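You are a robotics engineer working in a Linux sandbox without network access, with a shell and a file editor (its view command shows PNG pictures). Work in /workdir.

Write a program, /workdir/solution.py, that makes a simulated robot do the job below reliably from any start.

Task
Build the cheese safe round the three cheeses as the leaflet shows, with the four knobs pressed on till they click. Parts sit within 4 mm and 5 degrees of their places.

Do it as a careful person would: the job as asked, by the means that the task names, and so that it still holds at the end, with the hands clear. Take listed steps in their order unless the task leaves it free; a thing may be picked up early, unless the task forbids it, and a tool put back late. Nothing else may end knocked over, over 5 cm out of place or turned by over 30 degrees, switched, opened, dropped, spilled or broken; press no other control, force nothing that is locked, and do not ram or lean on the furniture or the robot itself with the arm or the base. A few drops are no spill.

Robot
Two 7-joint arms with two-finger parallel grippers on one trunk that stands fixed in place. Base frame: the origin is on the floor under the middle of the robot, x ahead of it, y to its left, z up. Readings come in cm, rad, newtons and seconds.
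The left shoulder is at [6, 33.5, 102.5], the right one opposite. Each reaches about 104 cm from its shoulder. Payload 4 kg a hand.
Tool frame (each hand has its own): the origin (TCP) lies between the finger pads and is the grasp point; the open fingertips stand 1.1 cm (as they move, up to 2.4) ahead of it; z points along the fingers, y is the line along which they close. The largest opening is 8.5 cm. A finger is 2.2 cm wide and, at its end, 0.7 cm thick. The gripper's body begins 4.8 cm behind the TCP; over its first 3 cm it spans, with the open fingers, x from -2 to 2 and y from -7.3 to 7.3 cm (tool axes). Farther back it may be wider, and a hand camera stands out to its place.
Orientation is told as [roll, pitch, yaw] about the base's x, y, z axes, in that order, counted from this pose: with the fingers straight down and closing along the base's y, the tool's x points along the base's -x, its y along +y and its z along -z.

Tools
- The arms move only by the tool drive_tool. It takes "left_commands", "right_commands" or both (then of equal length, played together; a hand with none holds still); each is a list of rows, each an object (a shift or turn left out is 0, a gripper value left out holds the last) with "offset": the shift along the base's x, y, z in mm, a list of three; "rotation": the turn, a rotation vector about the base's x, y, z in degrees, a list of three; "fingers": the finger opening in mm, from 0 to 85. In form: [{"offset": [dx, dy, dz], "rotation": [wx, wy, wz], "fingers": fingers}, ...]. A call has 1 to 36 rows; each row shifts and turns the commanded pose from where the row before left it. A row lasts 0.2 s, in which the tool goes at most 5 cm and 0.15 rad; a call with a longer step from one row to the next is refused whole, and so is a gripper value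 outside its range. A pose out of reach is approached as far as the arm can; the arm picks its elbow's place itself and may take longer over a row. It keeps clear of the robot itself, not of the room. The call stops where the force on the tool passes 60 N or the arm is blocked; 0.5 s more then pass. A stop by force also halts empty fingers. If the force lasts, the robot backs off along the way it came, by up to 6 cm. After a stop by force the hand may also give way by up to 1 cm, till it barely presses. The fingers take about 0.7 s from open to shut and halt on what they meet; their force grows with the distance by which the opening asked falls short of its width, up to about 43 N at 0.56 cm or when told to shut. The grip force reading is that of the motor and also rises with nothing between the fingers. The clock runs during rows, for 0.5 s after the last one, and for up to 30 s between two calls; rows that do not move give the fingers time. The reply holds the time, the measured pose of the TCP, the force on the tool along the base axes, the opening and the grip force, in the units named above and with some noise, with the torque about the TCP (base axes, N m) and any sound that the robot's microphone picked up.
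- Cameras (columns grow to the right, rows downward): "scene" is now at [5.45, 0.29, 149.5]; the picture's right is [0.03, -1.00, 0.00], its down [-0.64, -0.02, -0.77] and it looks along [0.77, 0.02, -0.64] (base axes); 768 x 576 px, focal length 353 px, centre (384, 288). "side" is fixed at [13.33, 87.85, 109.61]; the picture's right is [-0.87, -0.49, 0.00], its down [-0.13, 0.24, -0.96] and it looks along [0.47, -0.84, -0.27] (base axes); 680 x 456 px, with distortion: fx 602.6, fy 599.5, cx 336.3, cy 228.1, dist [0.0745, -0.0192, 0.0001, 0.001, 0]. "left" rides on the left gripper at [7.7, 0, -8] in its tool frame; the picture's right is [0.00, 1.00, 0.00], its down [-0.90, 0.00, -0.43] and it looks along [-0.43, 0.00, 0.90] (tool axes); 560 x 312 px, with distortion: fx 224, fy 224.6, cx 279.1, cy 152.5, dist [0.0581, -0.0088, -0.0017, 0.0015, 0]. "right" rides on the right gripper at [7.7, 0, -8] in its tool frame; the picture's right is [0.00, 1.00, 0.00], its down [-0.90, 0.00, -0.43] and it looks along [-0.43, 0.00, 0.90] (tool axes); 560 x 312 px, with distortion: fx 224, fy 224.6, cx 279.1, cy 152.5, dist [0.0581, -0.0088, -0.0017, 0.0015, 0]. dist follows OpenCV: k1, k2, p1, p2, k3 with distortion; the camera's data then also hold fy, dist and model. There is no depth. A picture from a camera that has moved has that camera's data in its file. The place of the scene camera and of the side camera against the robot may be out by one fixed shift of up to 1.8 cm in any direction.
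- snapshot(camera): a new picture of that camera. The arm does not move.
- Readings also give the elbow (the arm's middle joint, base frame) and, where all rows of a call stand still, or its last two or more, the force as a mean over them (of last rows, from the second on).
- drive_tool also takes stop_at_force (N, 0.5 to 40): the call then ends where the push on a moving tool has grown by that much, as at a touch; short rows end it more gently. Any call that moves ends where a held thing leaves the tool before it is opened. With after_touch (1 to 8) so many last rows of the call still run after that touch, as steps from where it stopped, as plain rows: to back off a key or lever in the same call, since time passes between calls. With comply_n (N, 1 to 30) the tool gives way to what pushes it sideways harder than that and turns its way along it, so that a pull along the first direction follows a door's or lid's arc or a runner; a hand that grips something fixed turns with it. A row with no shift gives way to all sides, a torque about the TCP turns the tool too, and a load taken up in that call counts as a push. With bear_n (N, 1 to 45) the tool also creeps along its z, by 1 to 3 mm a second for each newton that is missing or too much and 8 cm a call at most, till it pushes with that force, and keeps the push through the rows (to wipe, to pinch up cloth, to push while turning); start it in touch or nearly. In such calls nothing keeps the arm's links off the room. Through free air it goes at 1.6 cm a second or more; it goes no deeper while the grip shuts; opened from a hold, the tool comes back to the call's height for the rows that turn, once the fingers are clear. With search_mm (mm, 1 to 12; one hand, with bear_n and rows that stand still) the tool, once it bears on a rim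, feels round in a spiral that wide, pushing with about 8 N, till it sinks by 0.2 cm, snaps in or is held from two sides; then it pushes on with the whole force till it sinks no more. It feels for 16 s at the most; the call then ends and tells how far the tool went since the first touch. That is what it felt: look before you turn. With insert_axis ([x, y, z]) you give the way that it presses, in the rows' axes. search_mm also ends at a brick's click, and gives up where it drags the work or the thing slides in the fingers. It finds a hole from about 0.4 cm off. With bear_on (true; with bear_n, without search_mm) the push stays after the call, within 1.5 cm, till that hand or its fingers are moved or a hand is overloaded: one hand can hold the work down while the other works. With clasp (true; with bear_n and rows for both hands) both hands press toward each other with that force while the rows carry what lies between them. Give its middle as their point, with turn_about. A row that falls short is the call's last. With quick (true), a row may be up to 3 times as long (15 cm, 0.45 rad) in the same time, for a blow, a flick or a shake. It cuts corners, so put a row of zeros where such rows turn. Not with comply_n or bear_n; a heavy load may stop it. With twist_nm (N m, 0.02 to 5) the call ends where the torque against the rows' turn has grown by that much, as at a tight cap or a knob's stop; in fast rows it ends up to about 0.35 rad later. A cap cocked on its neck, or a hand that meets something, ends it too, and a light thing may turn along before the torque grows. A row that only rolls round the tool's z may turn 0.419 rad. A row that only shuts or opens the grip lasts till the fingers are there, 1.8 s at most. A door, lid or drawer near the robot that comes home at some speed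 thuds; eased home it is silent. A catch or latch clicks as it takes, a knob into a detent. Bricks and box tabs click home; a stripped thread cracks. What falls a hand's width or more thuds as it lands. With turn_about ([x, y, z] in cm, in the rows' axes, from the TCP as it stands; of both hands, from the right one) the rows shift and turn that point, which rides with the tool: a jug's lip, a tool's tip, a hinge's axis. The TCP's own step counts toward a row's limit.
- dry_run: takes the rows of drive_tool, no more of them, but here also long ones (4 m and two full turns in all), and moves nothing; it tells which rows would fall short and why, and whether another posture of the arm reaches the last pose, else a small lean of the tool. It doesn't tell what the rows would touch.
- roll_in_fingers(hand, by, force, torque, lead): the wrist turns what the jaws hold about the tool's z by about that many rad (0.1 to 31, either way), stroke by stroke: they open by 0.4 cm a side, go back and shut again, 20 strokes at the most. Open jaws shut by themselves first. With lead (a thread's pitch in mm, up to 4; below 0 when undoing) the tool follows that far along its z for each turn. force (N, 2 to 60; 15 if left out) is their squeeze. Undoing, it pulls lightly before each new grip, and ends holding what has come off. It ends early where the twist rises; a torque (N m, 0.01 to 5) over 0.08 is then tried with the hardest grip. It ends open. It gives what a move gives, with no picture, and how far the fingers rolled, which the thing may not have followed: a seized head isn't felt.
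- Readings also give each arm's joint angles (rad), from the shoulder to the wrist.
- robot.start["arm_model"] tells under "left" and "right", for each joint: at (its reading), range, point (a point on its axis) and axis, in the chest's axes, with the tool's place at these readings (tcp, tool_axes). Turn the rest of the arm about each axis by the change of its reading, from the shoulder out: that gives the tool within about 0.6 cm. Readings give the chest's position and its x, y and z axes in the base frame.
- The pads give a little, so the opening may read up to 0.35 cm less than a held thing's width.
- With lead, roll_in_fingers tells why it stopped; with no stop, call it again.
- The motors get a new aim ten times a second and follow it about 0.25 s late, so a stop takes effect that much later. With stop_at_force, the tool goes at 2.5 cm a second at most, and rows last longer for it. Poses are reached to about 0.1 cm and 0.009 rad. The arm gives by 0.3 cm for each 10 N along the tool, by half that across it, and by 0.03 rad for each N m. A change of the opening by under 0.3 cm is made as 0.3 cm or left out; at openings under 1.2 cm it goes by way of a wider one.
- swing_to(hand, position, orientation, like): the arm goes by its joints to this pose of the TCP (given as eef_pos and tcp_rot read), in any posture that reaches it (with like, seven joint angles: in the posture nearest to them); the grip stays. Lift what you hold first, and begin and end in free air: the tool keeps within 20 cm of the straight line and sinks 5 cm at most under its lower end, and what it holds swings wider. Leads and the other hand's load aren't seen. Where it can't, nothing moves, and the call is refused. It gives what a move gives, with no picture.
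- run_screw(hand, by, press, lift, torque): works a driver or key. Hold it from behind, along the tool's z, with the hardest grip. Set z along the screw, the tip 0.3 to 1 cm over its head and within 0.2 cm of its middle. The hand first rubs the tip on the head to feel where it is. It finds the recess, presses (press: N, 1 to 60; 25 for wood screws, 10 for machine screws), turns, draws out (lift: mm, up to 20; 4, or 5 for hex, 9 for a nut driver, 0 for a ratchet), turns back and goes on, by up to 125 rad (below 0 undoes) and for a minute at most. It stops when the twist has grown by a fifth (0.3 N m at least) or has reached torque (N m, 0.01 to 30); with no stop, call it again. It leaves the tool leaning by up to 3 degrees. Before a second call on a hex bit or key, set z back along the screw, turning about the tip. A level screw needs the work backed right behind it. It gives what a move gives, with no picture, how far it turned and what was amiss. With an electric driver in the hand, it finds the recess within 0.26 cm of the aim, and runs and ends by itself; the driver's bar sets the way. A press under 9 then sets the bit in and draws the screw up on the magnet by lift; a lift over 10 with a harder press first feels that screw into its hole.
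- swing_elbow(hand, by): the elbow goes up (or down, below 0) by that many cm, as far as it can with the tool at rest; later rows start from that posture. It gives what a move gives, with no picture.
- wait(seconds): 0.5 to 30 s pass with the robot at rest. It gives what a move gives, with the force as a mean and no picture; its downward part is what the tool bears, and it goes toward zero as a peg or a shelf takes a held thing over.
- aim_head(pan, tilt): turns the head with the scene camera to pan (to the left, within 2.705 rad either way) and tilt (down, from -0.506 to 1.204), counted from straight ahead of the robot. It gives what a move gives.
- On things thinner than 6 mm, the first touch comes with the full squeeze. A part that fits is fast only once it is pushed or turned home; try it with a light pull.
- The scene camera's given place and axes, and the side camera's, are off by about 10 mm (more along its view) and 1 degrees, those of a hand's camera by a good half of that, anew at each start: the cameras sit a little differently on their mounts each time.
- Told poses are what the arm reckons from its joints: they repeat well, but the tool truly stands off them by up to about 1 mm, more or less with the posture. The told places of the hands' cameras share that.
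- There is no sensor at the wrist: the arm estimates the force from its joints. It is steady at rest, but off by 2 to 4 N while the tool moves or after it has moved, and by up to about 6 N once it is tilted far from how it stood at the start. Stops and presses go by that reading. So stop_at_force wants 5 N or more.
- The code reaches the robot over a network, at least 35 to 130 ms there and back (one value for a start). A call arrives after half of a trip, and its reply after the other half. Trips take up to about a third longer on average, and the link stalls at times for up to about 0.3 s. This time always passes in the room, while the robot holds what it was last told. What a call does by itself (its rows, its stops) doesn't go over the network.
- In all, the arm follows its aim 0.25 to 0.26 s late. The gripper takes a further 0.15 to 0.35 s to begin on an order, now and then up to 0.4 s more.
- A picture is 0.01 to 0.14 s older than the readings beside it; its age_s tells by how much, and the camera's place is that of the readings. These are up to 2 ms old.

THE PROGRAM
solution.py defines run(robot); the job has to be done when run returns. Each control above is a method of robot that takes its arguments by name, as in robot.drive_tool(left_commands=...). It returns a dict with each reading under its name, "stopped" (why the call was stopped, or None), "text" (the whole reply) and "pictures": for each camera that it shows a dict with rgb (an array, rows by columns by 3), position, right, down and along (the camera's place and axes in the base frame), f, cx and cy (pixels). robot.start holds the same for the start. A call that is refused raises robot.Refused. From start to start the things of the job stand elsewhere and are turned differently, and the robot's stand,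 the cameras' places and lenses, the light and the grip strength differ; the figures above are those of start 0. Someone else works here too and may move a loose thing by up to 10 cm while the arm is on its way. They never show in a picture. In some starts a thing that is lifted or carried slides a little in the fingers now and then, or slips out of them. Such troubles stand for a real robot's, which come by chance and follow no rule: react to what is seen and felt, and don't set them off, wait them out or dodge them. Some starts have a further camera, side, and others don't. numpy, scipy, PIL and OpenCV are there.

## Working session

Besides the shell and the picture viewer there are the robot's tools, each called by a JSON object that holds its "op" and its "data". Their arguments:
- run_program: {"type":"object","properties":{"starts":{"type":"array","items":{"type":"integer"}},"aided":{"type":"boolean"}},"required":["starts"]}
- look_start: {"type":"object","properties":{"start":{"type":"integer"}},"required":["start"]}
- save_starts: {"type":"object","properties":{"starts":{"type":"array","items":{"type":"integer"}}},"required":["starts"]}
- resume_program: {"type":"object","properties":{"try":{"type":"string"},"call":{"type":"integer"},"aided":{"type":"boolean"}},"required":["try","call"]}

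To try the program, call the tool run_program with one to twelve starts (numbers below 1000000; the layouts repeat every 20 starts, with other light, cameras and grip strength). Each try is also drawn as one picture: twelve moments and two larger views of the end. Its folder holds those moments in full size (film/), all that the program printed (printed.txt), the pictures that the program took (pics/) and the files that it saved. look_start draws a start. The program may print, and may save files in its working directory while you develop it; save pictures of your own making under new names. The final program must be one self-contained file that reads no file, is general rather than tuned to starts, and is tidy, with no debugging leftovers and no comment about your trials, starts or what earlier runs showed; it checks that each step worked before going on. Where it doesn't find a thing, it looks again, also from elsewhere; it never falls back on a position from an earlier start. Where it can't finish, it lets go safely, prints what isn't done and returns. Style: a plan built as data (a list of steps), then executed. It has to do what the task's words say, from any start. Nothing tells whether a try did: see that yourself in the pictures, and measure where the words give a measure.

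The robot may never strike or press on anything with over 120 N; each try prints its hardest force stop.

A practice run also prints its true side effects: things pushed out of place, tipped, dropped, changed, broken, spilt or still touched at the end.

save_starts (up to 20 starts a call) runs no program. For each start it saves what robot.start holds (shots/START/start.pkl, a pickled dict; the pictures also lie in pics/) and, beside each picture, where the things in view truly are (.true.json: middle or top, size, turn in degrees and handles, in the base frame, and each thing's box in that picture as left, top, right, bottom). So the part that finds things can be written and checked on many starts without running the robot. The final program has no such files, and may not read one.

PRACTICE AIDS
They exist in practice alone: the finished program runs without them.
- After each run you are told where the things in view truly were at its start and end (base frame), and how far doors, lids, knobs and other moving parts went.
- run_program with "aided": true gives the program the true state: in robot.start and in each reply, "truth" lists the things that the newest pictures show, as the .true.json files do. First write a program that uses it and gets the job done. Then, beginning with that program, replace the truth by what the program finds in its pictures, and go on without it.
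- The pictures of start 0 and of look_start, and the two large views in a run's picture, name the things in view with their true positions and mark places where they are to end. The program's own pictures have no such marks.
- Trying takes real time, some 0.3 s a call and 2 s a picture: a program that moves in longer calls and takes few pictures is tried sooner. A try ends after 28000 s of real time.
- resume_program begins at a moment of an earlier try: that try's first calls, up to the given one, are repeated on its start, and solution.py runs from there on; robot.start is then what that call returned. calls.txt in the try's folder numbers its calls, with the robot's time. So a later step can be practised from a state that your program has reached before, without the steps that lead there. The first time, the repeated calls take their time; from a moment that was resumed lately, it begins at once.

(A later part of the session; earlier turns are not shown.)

```bash
cd /workdir
python3 dev/sum.py 042 150 | head -230
```

```text
## 042_start40 ['elbows 41.29 48.82 calls 856 real 914'] swings 2 snaps 4
   bring the floor within reach |  pulled 10.5 (56.09 5.75 74.00 y-13.5 t0.0)
   find the posts, panels, door and knobs |  p19 recognise door []
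   back left post |  pulled 1.0 (54.90 6.32 74.00 y-14.4 t0.0)
   back left knob |  p88 near knob [1.72 -0.14 -0.04 | 0.0 0.0 0.0] 0.68 (54.22 -20.28 74.31 y-0.0 t0.0)
   back left knob |  p93 inspect [-0.05 -0.09 -0.20 | 0.0 0.0 0.0] 0.54
   back right knob |  p94 near knob [1.56 -0.03 -0.07 | 0.0 0.0 0.0] 0.65 (53.91 -25.43 74.33 y-0.0 t0.0)
   front left knob |  p100 near knob [1.62 0.03 -0.03 | 0.0 0.0 0.0] 0.69 (53.65 -30.61 74.34 y-0.0 t0.0)
   front left knob |  p105 inspect [-0.03 -0.04 -0.11 | 0.0 0.0 -0.0] 0.54
   front right knob |  p106 near knob [1.71 0.04 0.00 | 0.0 0.0 0.0] 0.79 (53.43 -35.82 74.33 y-0.0 t0.0)
   cheeses -0.01,0.01,-0.0(8) 0.00,-0.10,0.2(1) 0.07,-0.01,0.6(3)
## 042_start41 ['elbows 44.69 40.3 calls 830 real 889'] swings 1 snaps 4
   bring the floor within reach |  pulled 1.0 (52.89 1.81 74.00 y26.0 t0.0)
   find the posts, panels, door and knobs |  p18 recognise door []
   front left post |  p32 held [-0.07 -0.03 0.35 | -0.1 0.8 0.0] 0.88 0.88
   front left post |  p33 held [-0.09 -0.04 0.36 | -0.0 0.9 0.1] 0.84 0.84 2VIEWS
   right panel |  TROUBLE Trouble('the right hand lost its part')
   right panel |  #501 t696 l 85.0 [37.95, 42.03, 107.95] F [0.2, 0.9, -0.9] w 8.47 0.0 stopped in row 1 (right hand): the held thing left the tool; the commanded pose
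   right panel |  SLIP right panel tool (58.40 -32.78 87.67 y-90.6 t0.5) picked (58.34 -32.81 74.37 y-0.5 t0.4)
   right panel |  TRUTH []
   back left knob |  p89 near knob [0.68 -0.04 0.00 | 0.0 0.0 0.0] 0.76 (38.77 -24.76 74.39 y-0.0 t0.0)
   back right knob |  p95 near knob [0.65 -0.09 0.00 | 0.0 0.0 0.0] 0.66 (38.63 -29.99 74.38 y-0.0 t0.0)
   cheeses -0.03,0.10,0.0(6) -0.03,0.00,0.3(1) -0.05,-0.02,-0.3(1)
## 042_start42 ['elbows 42.5 43.6 calls 739 real 833'] swings 1 snaps 0
   bring the floor within reach |  pulled 9.0 (52.22 5.36 74.00 y1.6 t0.0)
   find the posts, panels, door and knobs |  p18 recognise door []
   left panel |  p64 inspect [-0.04 0.52 0.03 | 0.0 0.0 0.0] 0.98
   back panel |  p67 held [0.16 0.07 -0.05 | -0.1 -12.7 0.4] 0.74 0.79
   back panel |  p68 held [-0.02 0.07 0.04 | 0.0 3.9 0.2] 0.79 0.86 2VIEWS
   back panel |  p70 inspect [-0.67 -0.71 0.02 | 0.0 0.0 7.8] 0.57
   back panel |  p71 inspect [-1.25 1.32 -0.01 | 0.0 0.0 10.0] 0.67
   back panel |  p72 inspect [-1.28 0.34 0.04 | 0.0 0.0 9.6] 0.67
   back panel |  p73 inspect [0.07 0.48 0.03 | 0.0 0.0 9.2] 0.60
   back panel |  p73 twoview [-0.33 0.02 0.25 | -0.2 1.0 -1.1] 0.57 (59.96 4.54 76.88 y5.4 t0.2)
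   back panel |  TROUBLE Trouble('the back panel is not on its seat')
   back panel |  p74 near panel [-0.60 -1.26 0.03 | 0.0 0.0 2.2] 0.56 (59.62 3.62 76.92 y7.6 t2.4)
   back panel |  p76 twoview [-0.01 0.01 0.75 | -0.2 -0.3 -0.2] 0.59 (59.57 3.50 77.66 y6.6 t0.5) last 0.61
   back panel |  p77 held [0.31 0.00 -0.03 | -0.1 0.5 0.2] 0.65 0.74
   back panel |  p78 held [0.28 -0.01 0.34 | 0.0 0.4 0.1] 0.65 0.70 2VIEWS
   roof |  PUTDOWN (65.68 39.56 74.42 y14.9 t0.0)
   roof |  TROUBLE Trouble('the roof would not go in')
   roof |  PUTDOWN (65.65 39.56 74.38 y14.8 t0.0)
   roof |  TROUBLE Trouble('the roof would not go in')
   roof |  p94 safe False (52.74 4.33 74.00 y-2.3 t0.0) 0.46 0.45 0.45 0.44 0.44 []
   roof |  p95 safe False (52.74 4.33 74.00 y-2.3 t0.0) 0.46 0.45 0.45 0.45 0.45 []
   roof |  p96 safe False (52.74 4.33 74.00 y-2.3 t0.0) 0.44 0.44 0.44 0.44 0.44 []
   roof |  TROUBLE Trouble('the safe is not where it was seen')
   roof |  p97 safe False (52.74 4.33 74.00 y-2.3 t0.0) 0.47 0.46 0.46 0.45 0.45 []
   roof |  p98 safe False (52.74 4.33 74.00 y-2.3 t0.0) 0.44 0.43 0.43 0.43 0.43 []
   roof |  p99 safe False (52.74 4.33 74.00 y-2.3 t0.0) 0.45 0.45 0.45 0.45 0.45 []
   roof |  TROUBLE Trouble('the safe is not where it was seen')
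   roof |  p100 safe False (52.74 4.33 74.00 y-2.3 t0.0) 0.44 0.43 0.43 0.43 0.43 []
   roof |  p101 safe False (52.74 4.33 74.00 y-2.3 t0.0) 0.44 0.44 0.44 0.44 0.44 []
   roof |  p102 safe False (52.74 4.33 74.00 y-2.3 t0.0) 0.46 0.46 0.46 0.46 0.46 []
   roof |  TROUBLE Trouble('the safe is not where it was seen')
   roof |  p103 safe False (52.74 4.33 74.00 y-2.3 t0.0) 0.44 0.44 0.44 0.44 0.44 []
   roof |  p104 safe False (52.74 4.33 74.00 y-2.3 t0.0) 0.43 0.43 0.42 0.42 0.42 []
   roof |  p105 safe False (52.74 4.33 74.00 y-2.3 t0.0) 0.44 0.44 0.44 0.44 0.44 []
   roof |  TROUBLE Trouble('the safe is not where it was seen')
   cheeses 0.07,-0.02,-0.0(6) -0.03,-0.02,0.0(1) -0.12,0.02,-0.4(3)
## 042_start43 ['elbows 41.2 43.3 calls 837 real 868'] swings 4 snaps 4
   front left post |  p30 held [-0.13 -0.05 0.42 | 0.0 1.4 0.1] 0.64 0.77
   right panel |  p73 inspect [-0.01 -0.59 0.06 | 0.0 0.0 -0.2] 0.90
   front left knob |  p95 twoview [0.02 -0.00 0.05 | 0.0 0.0 0.0] 0.43 (38.71 -29.32 74.46 y-0.0 t0.0) last 0.19
   front left knob |  TROUBLE Trouble('the knob is not between the fingers')
   front left knob |  p96 near knob NONE 0.00 0.00 0.00 0.00 0.00
   cheeses -0.08,-0.08,0.0(8) -0.05,-0.01,0.0(2) 0.05,-0.02,-0.1(3)
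## 042_start48 ['elbows 43.31 48.71 calls 703 real 748'] swings 2 snaps 0
   find the posts, panels, door and knobs |  p17 recognise door []
   find the posts, panels, door and knobs |  p19 recognise door []
   find the posts, panels, door and knobs |  p20 recognise door []
   back left post |  pulled 3.0 (53.70 4.53 74.00 y5.3 t0.0)
   front right post |  p44 inspect [0.04 0.03 0.01 | 0.0 0.0 2.6] 0.80
   left panel |  p67 held [0.69 0.02 0.34 | 0.2 -1.1 -0.0] 0.71 0.81
   left panel |  p68 held [0.70 0.01 0.33 | 0.2 -1.1 0.0] 0.72 0.78 2VIEWS
   left panel |  p69 held [-0.62 0.02 0.06 | -0.3 0.6 0.6] 0.57 0.87 entered
   left panel |  p70 safe False (53.69 4.55 74.00 y5.3 t0.0) 0.54 0.53 0.52 0.46 0.46 []
   left panel |  p70 inspect [0.61 0.10 -0.00 | 0.0 0.0 -10.3] 0.50
   left panel |  p71 inspect [0.97 1.59 -0.07 | 0.0 0.0 -4.6] 0.46
   left panel |  p72 inspect [0.86 1.64 0.10 | 0.0 0.0 -14.7] 0.44
   left panel |  p73 inspect [0.15 0.81 0.00 | 0.0 0.0 -1.3] 0.48
   left panel |  p73 twoview [-0.17 -1.00 0.46 | -1.5 -0.8 1.6] 0.44 (50.37 12.45 77.05 y-76.7 t1.0)
   left panel |  TROUBLE Trouble('the left panel is not on its seat')
   left panel |  p74 near panel [0.60 0.20 -0.03 | 0.0 0.0 -22.0] 0.43 (50.96 12.27 77.03 y-98.7 t2.0)
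   left panel |  p75 near panel [-0.13 1.69 0.03 | 0.0 0.0 12.4] 0.53 (52.62 11.88 77.06 y-86.3 t0.5)
   left panel |  p76 near panel [-0.02 -0.36 -0.05 | 0.0 0.0 -0.8] 0.49 (52.47 12.23 77.02 y-87.1 t3.0)
   left panel |  p77 twoview [-0.01 -0.05 0.02 | -0.2 -0.0 -0.2] 0.54 (52.39 12.23 77.04 y-87.3 t2.9) last 0.52
   left panel |  p78 held [0.16 0.08 0.05 | 0.1 -21.4 0.7] 0.29 0.47
   left panel |  p79 held [0.14 0.09 0.07 | 0.4 -21.6 1.0] 0.28 0.51 2VIEWS
   left panel |  p80 held [0.03 0.05 0.04 | 0.3 8.9 0.0] 0.53 0.59 entered
   left panel |  p81 held [0.01 0.02 0.04 | 0.3 8.9 -0.1] 0.55 0.62
   left panel |  p82 held [0.01 0.06 0.09 | 0.4 9.0 -0.2] 0.52 0.61 2VIEWS
   left panel |  p84 safe False (52.13 5.36 74.00 y12.8 t0.0) 0.39 0.36 0.35 0.35 0.34 []
   left panel |  p84 safe False (52.13 5.36 74.00 y12.8 t0.0) 0.51 0.51 0.51 0.48 0.47 []
   left panel |  p84 inspect [1.31 0.65 0.11 | 0.0 0.0 -13.1] 0.48
   left panel |  p85 safe False (52.13 5.36 74.00 y12.8 t0.0) 0.41 0.41 0.40 0.40 0.40 []
   left panel |  p85 inspect NONE 0.39 0.36 0.36 0.35 0.34
   left panel |  p86 inspect NONE 0.38 0.37 0.35 0.34 0.34
   left panel |  p87 inspect NONE 0.38 0.38 0.37 0.36 0.36
   left panel |  p87 twoview [0.09 0.20 0.48 | 1.5 -0.1 -0.5] 0.42 (54.00 14.16 77.08 y-88.1 t1.5)
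   left panel |  TROUBLE Trouble('the left panel is not on its seat')
   left panel |  p88 near panel [1.42 -0.88 -0.06 | 0.0 0.0 -21.2] 0.43 (52.74 12.61 77.03 y-109.4 t1.3)
   left panel |  p89 near panel [2.09 -0.59 0.06 | 0.0 0.0 -7.5] 0.50 (52.05 10.68 77.10 y-116.8 t2.8)
   left panel |  p90 near panel [1.28 -0.23 -0.01 | 0.0 0.0 -61.3] 0.52 (50.81 9.97 77.08 y-178.1 t0.7)
   left panel |  p91 near panel [1.72 0.28 0.00 | 0.0 0.0 -3.8] 0.52 (48.94 9.70 77.09 y178.1 t1.8)
   left panel |  p92 near panel [0.32 0.20 0.01 | 0.0 0.0 -1.8] 0.49 (48.66 9.67 77.10 y176.3 t2.3)
   left panel |  p93 twoview [0.02 0.01 0.06 | -0.8 1.3 0.3] 0.52 (48.86 9.78 77.16 y176.6 t2.6) last 0.56
   left panel |  TROUBLE Trouble('the fingers missed the panel')
   left panel |  p94 near panel [-0.36 0.04 -0.06 | 0.0 0.0 7.5] 0.49 (49.21 9.61 77.10 y-175.8 t1.9)
   left panel |  p95 twoview [0.07 -0.02 -0.04 | -1.3 -3.8 0.5] 0.50 (48.50 9.78 77.09 y-175.5 t4.9) last 0.35
   left panel |  TROUBLE Trouble('the fingers missed the panel')
   left panel |  p96 near panel [0.94 0.50 0.14 | 0.0 0.0 -5.1] 0.52 (48.04 8.16 77.21 y179.4 t3.8)
   left panel |  p97 near panel [-0.65 1.81 -0.29 | 0.0 0.0 87.6] 0.48 (48.80 6.85 76.90 y-93.0 t0.6)
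   left panel |  p98 near panel [0.31 -1.16 0.19 | 0.0 0.0 17.9] 0.45 (47.67 6.68 77.09 y-75.1 t0.2)
   left panel |  p99 near panel [-0.08 0.31 0.32 | 0.0 0.0 77.5] 0.57 (48.00 6.83 77.41 y2.3 t0.2)
   left panel |  p100 near panel [-2.04 0.83 -0.36 | 0.0 0.0 -16.6] 0.53 (45.82 7.89 77.06 y-14.2 t2.0)
   left panel |  p101 near panel [-1.15 -1.31 0.03 | 0.0 0.0 -25.5] 0.50 (44.27 6.37 77.09 y-39.8 t1.8)
   left panel |  TROUBLE Trouble('the panel is not where it was seen')
   left panel |  p102 near panel [-0.55 -2.01 -0.00 | 0.0 0.0 -56.8] 0.63 (42.91 5.39 77.09 y-96.5 t1.0)
   left panel |  p103 near panel [0.86 -0.16 0.00 | 0.0 0.0 11.3] 0.64 (42.87 4.59 77.09 y-85.2 t2.3)
   left panel |  p104 near panel [1.83 0.03 -0.00 | 0.0 0.0 -4.7] 0.68 (43.14 2.75 77.10 y-89.9 t2.9)
   left panel |  p105 near panel [-1.54 0.01 0.00 | 0.0 0.0 -6.0] 0.57 (43.08 4.57 77.10 y-95.9 t3.0)
   left panel |  p106 near panel [1.45 0.14 0.00 | 0.0 0.0 17.1] 0.59 (43.15 2.94 77.10 y-78.8 t3.0)
   left panel |  p107 near panel [-1.60 0.18 0.00 | 0.0 0.0 -4.7] 0.63 (42.90 4.83 77.11 y-83.5 t3.3)
   left panel |  TROUBLE Trouble('the panel is not where it was seen')
   cheeses -0.04,-0.00,-0.0(5) 0.08,-0.03,-0.2(2) -0.08,0.01,0.3(4)
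## 042_start49 ['elbows 35.28 42.0 calls 823 real 887'] swings 2 snaps 4
   find the posts, panels, door and knobs |  p16 recognise door []
   back panel |  p67 inspect [0.04 0.47 0.06 | 0.0 0.0 -0.0] 0.87
   door |  p79 twoview [-0.07 -0.48 0.07 | 3.7 4.6 -0.2] 0.80 (62.24 -39.52 74.47 y-6.5 t3.7) last 0.80
   cheeses 0.08,-0.06,0.0(11) 0.05,-0.13,0.4(3) -0.06,-0.07,0.3(2)
## 042_start50 ['elbows 40.0 48.11 calls 801 real 822'] swings 3 snaps 4
   camembert |  #290 t410 l 51.75000000000001 [39.02, 45.34, 77.12] F [0.0, -0.2, -0.5] w 5.44 0.1 stopped in row 1 (left hand): the held thing left the tool; the co
   back panel |  p64 twoview [-0.06 -0.01 0.01 | 0.4 4.7 -0.1] 0.94 (52.94 -26.65 74.45 y-5.3 t5.1) last 0.98
   cheeses -0.11,-0.02,-0.0(6) -0.08,-0.14,0.3(1) -0.06,-0.01,-0.4(2)
## 042_start51 ['elbows 38.69 42.71 calls 910 real 951'] swings 3 snaps 4
   find the posts, panels, door and knobs |  p16 recognise door []
   back left post |  p20 held [-1.00 0.04 3.22 | -0.3 -0.5 0.0] 0.33 0.49
   back left post |  p21 held [-0.45 0.04 2.57 | -0.9 2.6 -0.1] 0.27 0.50 2VIEWS
   back left post |  p22 held [-0.31 0.05 0.52 | 0.6 -3.3 0.2] 0.43 0.50
   back left post |  p27 held [-0.08 0.03 0.25 | -0.7 -3.9 0.3] 0.79 0.79 2VIEWS
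   back left post |  p28 held [-0.01 0.10 0.11 | 3.6 -0.4 0.3] 0.60 0.85
   back left post |  p29 held [0.01 0.07 0.05 | 3.5 -0.5 0.4] 0.79 0.84 2VIEWS
   front right post |  p44 held [-0.22 -0.03 0.35 | -0.0 1.0 0.3] 0.83 0.84
   left panel |  p71 inspect [0.03 0.49 0.05 | 0.0 0.0 -0.2] 0.88
   back panel |  p75 held [-0.19 -0.03 0.43 | -0.1 0.8 0.1] 0.80 0.94 entered
   front left knob |  p102 near knob NONE 0.00 0.00 0.00 0.00 0.00
   front right knob |  PUTDOWN (40.03 -29.74 74.40 y0.0 t0.0)
   front right knob |  p115 SURVEY [('upright', '(40.37 -29.75 74.57 y-0.0 t0.0)')] []
   cheeses -0.09,-0.04,0.0(5) 0.01,-0.01,0.3(1) -0.03,0.03,0.4(3)
## 042_start53 ['elbows 39.49 45.69 calls 807 real 887'] swings 0 snaps 4
   bring the floor within reach |  pulled 3.0 (56.42 -5.55 74.00 y20.7 t0.0)
   find the posts, panels, door and knobs |  p18 recognise door []
   left panel |  p62 held [0.62 0.01 0.65 | -0.0 -1.1 0.1] 0.74 0.84
   back panel |  p68 held [0.48 0.07 -0.08 | 0.0 -1.7 0.3] 0.89 0.95
   back panel |  p69 held [-0.53 0.01 0.33 | 0.1 1.6 -0.0] 0.69 0.89 entered
   back left knob |  p90 inspect [0.18 0.43 0.04 | 0.0 0.0 -0.0] 0.58
   cheeses -0.08,-0.06,0.0(8) 0.07,0.03,-0.2(1) -0.07,-0.02,0.0(3)
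## 042_start55 ['elbows 42.68 45.3 calls 1328 real 1286'] swings 2 snaps 0
   bring the floor within reach |  pulled 9.5 (53.05 4.63 74.00 y-11.6 t0.0)
   find the posts, panels, door and knobs |  p18 recognise door []
   find the posts, panels, door and knobs |  p19 recognise door []
   find the posts, panels, door and knobs |  p21 recognise door []
   find the posts, panels, door and knobs |  p22 recognise door []
   find the posts, panels, door and knobs |  p23 recognise door []
   find the posts, panels, door and knobs |  p24 recognise door []
   find the posts, panels, door and knobs |  p25 recognise door []
   find the posts, panels, door and knobs |  p26 recognise door []
   find the posts, panels, door and knobs |  p27 recognise door []
   find the posts, panels, door and knobs |  p28 recognise door []
   find the posts, panels, door and knobs |  p29 recognise door []
   find the posts, panels, door and knobs |  p30 recognise door []
   find the posts, panels, door and knobs |  p32 recognise door []
   find the posts, panels, door and knobs |  p33 recognise door []
   find the posts, panels, door and knobs |  TROUBLE Trouble('not found: door')
   find the posts, panels, door and knobs |  p37 recognise door []
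   find the posts, panels, door and knobs |  p39 recognise door []
   find the posts, panels, door and knobs |  p40 recognise door []
   back panel |  p92 inspect [0.04 0.63 0.05 | 0.0 0.0 -0.3] 0.94
   back panel |  p93 inspect [0.03 0.50 0.03 | 0.0 0.0 -0.2] 0.93
   door |  p105 twoview [-0.03 -0.05 -0.69 | -0.4 1.8 0.0] 0.65 (72.96 -25.16 73.68 y-10.3 t3.2) last 0.64
   door |  p106 held [0.04 0.02 -0.08 | 0.6 -20.7 -0.3] 0.41 0.60
   door |  p107 held [0.00 0.02 -0.08 | 0.6 -12.8 -0.3] 0.52 0.67 2VIEWS
   door |  p108 held [-0.52 0.01 0.38 | -0.8 12.0 0.6] 0.19 0.74 entered
   door |  p109 held [0.88 0.01 0.09 | -0.5 12.2 0.2] 0.29 0.55
   door |  p110 held [0.04 0.02 0.01 | 0.1 -21.1 -0.3] 0.32 0.48 2VIEWS
   door |  p111 held [-0.05 0.02 -0.03 | -0.0 -13.1 0.2] 0.22 0.55 entered
   door |  p112 held [0.02 0.01 -0.02 | -0.2 -21.1 0.1] 0.20 0.40
   door |  p113 held [-1.31 -0.01 0.54 | -0.8 32.5 0.5] 0.21 0.38 2VIEWS
   door |  p114 held [0.13 -0.10 0.03 | 0.2 -21.1 -0.6] 0.51 0.57 entered
   door |  p115 held [0.24 -0.01 -0.05 | 0.2 -16.8 -0.3] 0.54 0.63
   door |  p117 held [-0.02 0.02 0.03 | -0.1 -21.1 0.3] 0.62 0.75 entered
   door |  p118 held [1.81 -0.01 -0.19 | 1.0 2.3 0.3] 0.39 0.44
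   door |  p120 held [0.97 -0.03 -0.56 | 2.2 1.3 -0.1] 0.51 0.67 entered
   door |  p121 held [0.06 -0.02 0.03 | 0.4 -13.1 -0.5] 0.30 0.42
   door |  p122 held [0.06 -0.03 0.03 | 0.3 -13.2 -0.5] 0.30 0.42 2VIEWS
   door |  p123 held [0.15 0.00 -0.03 | 0.1 11.9 -0.2] 0.37 0.77 entered
   door |  TROUBLE Trouble('the door would not go in')
   door |  p124 held [1.49 0.04 0.66 | 1.6 15.0 0.9] 0.32 0.44
   door |  p125 held [-0.01 0.05 -0.05 | -0.3 0.3 0.7] 0.36 0.39 2VIEWS
   door |  p126 held [0.14 -0.03 -0.10 | 1.9 11.2 -0.1] 0.56 0.80 entered
   door |  p127 held [1.70 -0.05 -0.41 | 1.9 14.4 -0.0] 0.16 0.51
   door |  p128 held [-0.19 0.10 -0.05 | -0.5 -21.0 0.7] 0.28 0.37 2VIEWS
   door |  p129 held [-0.03 -0.13 0.01 | 0.1 8.9 -0.2] 0.42 0.55 entered
   door |  p130 held [1.75 -0.15 -0.47 | 2.2 35.1 -0.3] 0.00 0.45
   door |  p131 held [1.04 -0.15 -0.56 | 2.5 37.0 -0.8] 0.30 0.41 2VIEWS
   door |  p133 held [0.58 -0.01 0.40 | -0.2 -2.2 0.1] 0.34 0.64
   door |  p134 held [0.30 0.01 -0.09 | 0.3 -20.8 -0.0] 0.51 0.60 2VIEWS
   door |  p135 held [-1.06 -0.01 0.81 | -0.5 16.0 -0.0] 0.23 0.74 entered
   door |  p136 held [0.02 -0.00 -0.02 | -0.4 22.0 0.5] 0.45 0.69
   door |  p138 held [-0.89 -0.01 0.20 | -0.6 16.4 0.7] 0.32 0.86 entered
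   door |  p139 held [0.07 -0.00 0.05 | -0.0 20.8 0.1] 0.48 0.69
   door |  p140 held [0.07 0.00 0.11 | -0.1 20.5 0.1] 0.40 0.50 2VIEWS
   door |  p141 held [0.14 -0.04 0.04 | 0.3 -21.1 -0.8] 0.55 0.67 entered
   door |  TROUBLE Trouble('the door would not go in')
   door |  p142 held [0.19 0.00 -0.05 | 0.0 -16.7 0.4] 0.45 0.69
   door |  p143 held [0.31 0.01 -0.02 | 0.0 -21.0 0.2] 0.48 0.68 2VIEWS
   door |  p144 held [-1.10 -0.02 0.23 | -0.4 17.5 0.1] 0.23 0.76 entered
   door |  p145 held [-0.08 -0.03 -0.04 | 0.1 21.1 0.2] 0.52 0.62
   door |  p146 held [-0.08 -0.03 0.00 | 0.1 20.7 0.2] 0.38 0.50 2VIEWS
   door |  p147 held [0.01 -0.07 0.05 | 0.2 -21.3 -0.3] 0.38 0.72 entered
   door |  p148 held [-0.13 -0.00 -0.05 | 0.0 -16.9 0.2] 0.40 0.71
   door |  p149 held [-0.13 0.01 -0.09 | 0.0 -21.1 -0.0] 0.45 0.63 2VIEWS
   door |  p150 held [0.54 -0.01 0.31 | -0.5 20.0 0.1] 0.22 0.55 entered
   door |  p151 held [0.01 0.00 0.28 | -0.6 20.3 0.4] 0.43 0.65
   door |  p152 held [0.00 -0.01 0.58 | -0.6 20.2 0.2] 0.38 0.43 2VIEWS
   door |  p153 held [0.11 -0.02 0.02 | 0.2 -21.1 -0.5] 0.44 0.71 entered
   door |  p154 held [-0.03 -0.01 -0.05 | 0.1 -8.9 -0.0] 0.45 0.51
   door |  p155 held [0.07 0.01 -0.13 | 0.5 -20.7 -0.2] 0.44 0.51 2VIEWS
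   door |  p156 held [-1.19 0.02 0.39 | -0.5 17.1 0.4] 0.29 0.80 entered
```

```bash
cd /workdir && wc -l dev/src/*.py
```

```text
   87 dev/src/a_geometry.py
  141 dev/src/b_shapes.py
  224 dev/src/c_parts.py
  302 dev/src/d_vision.py
  241 dev/src/e_arm.py
  701 dev/src/f_job.py
   86 dev/src/g_plan.py
 1782 total
```

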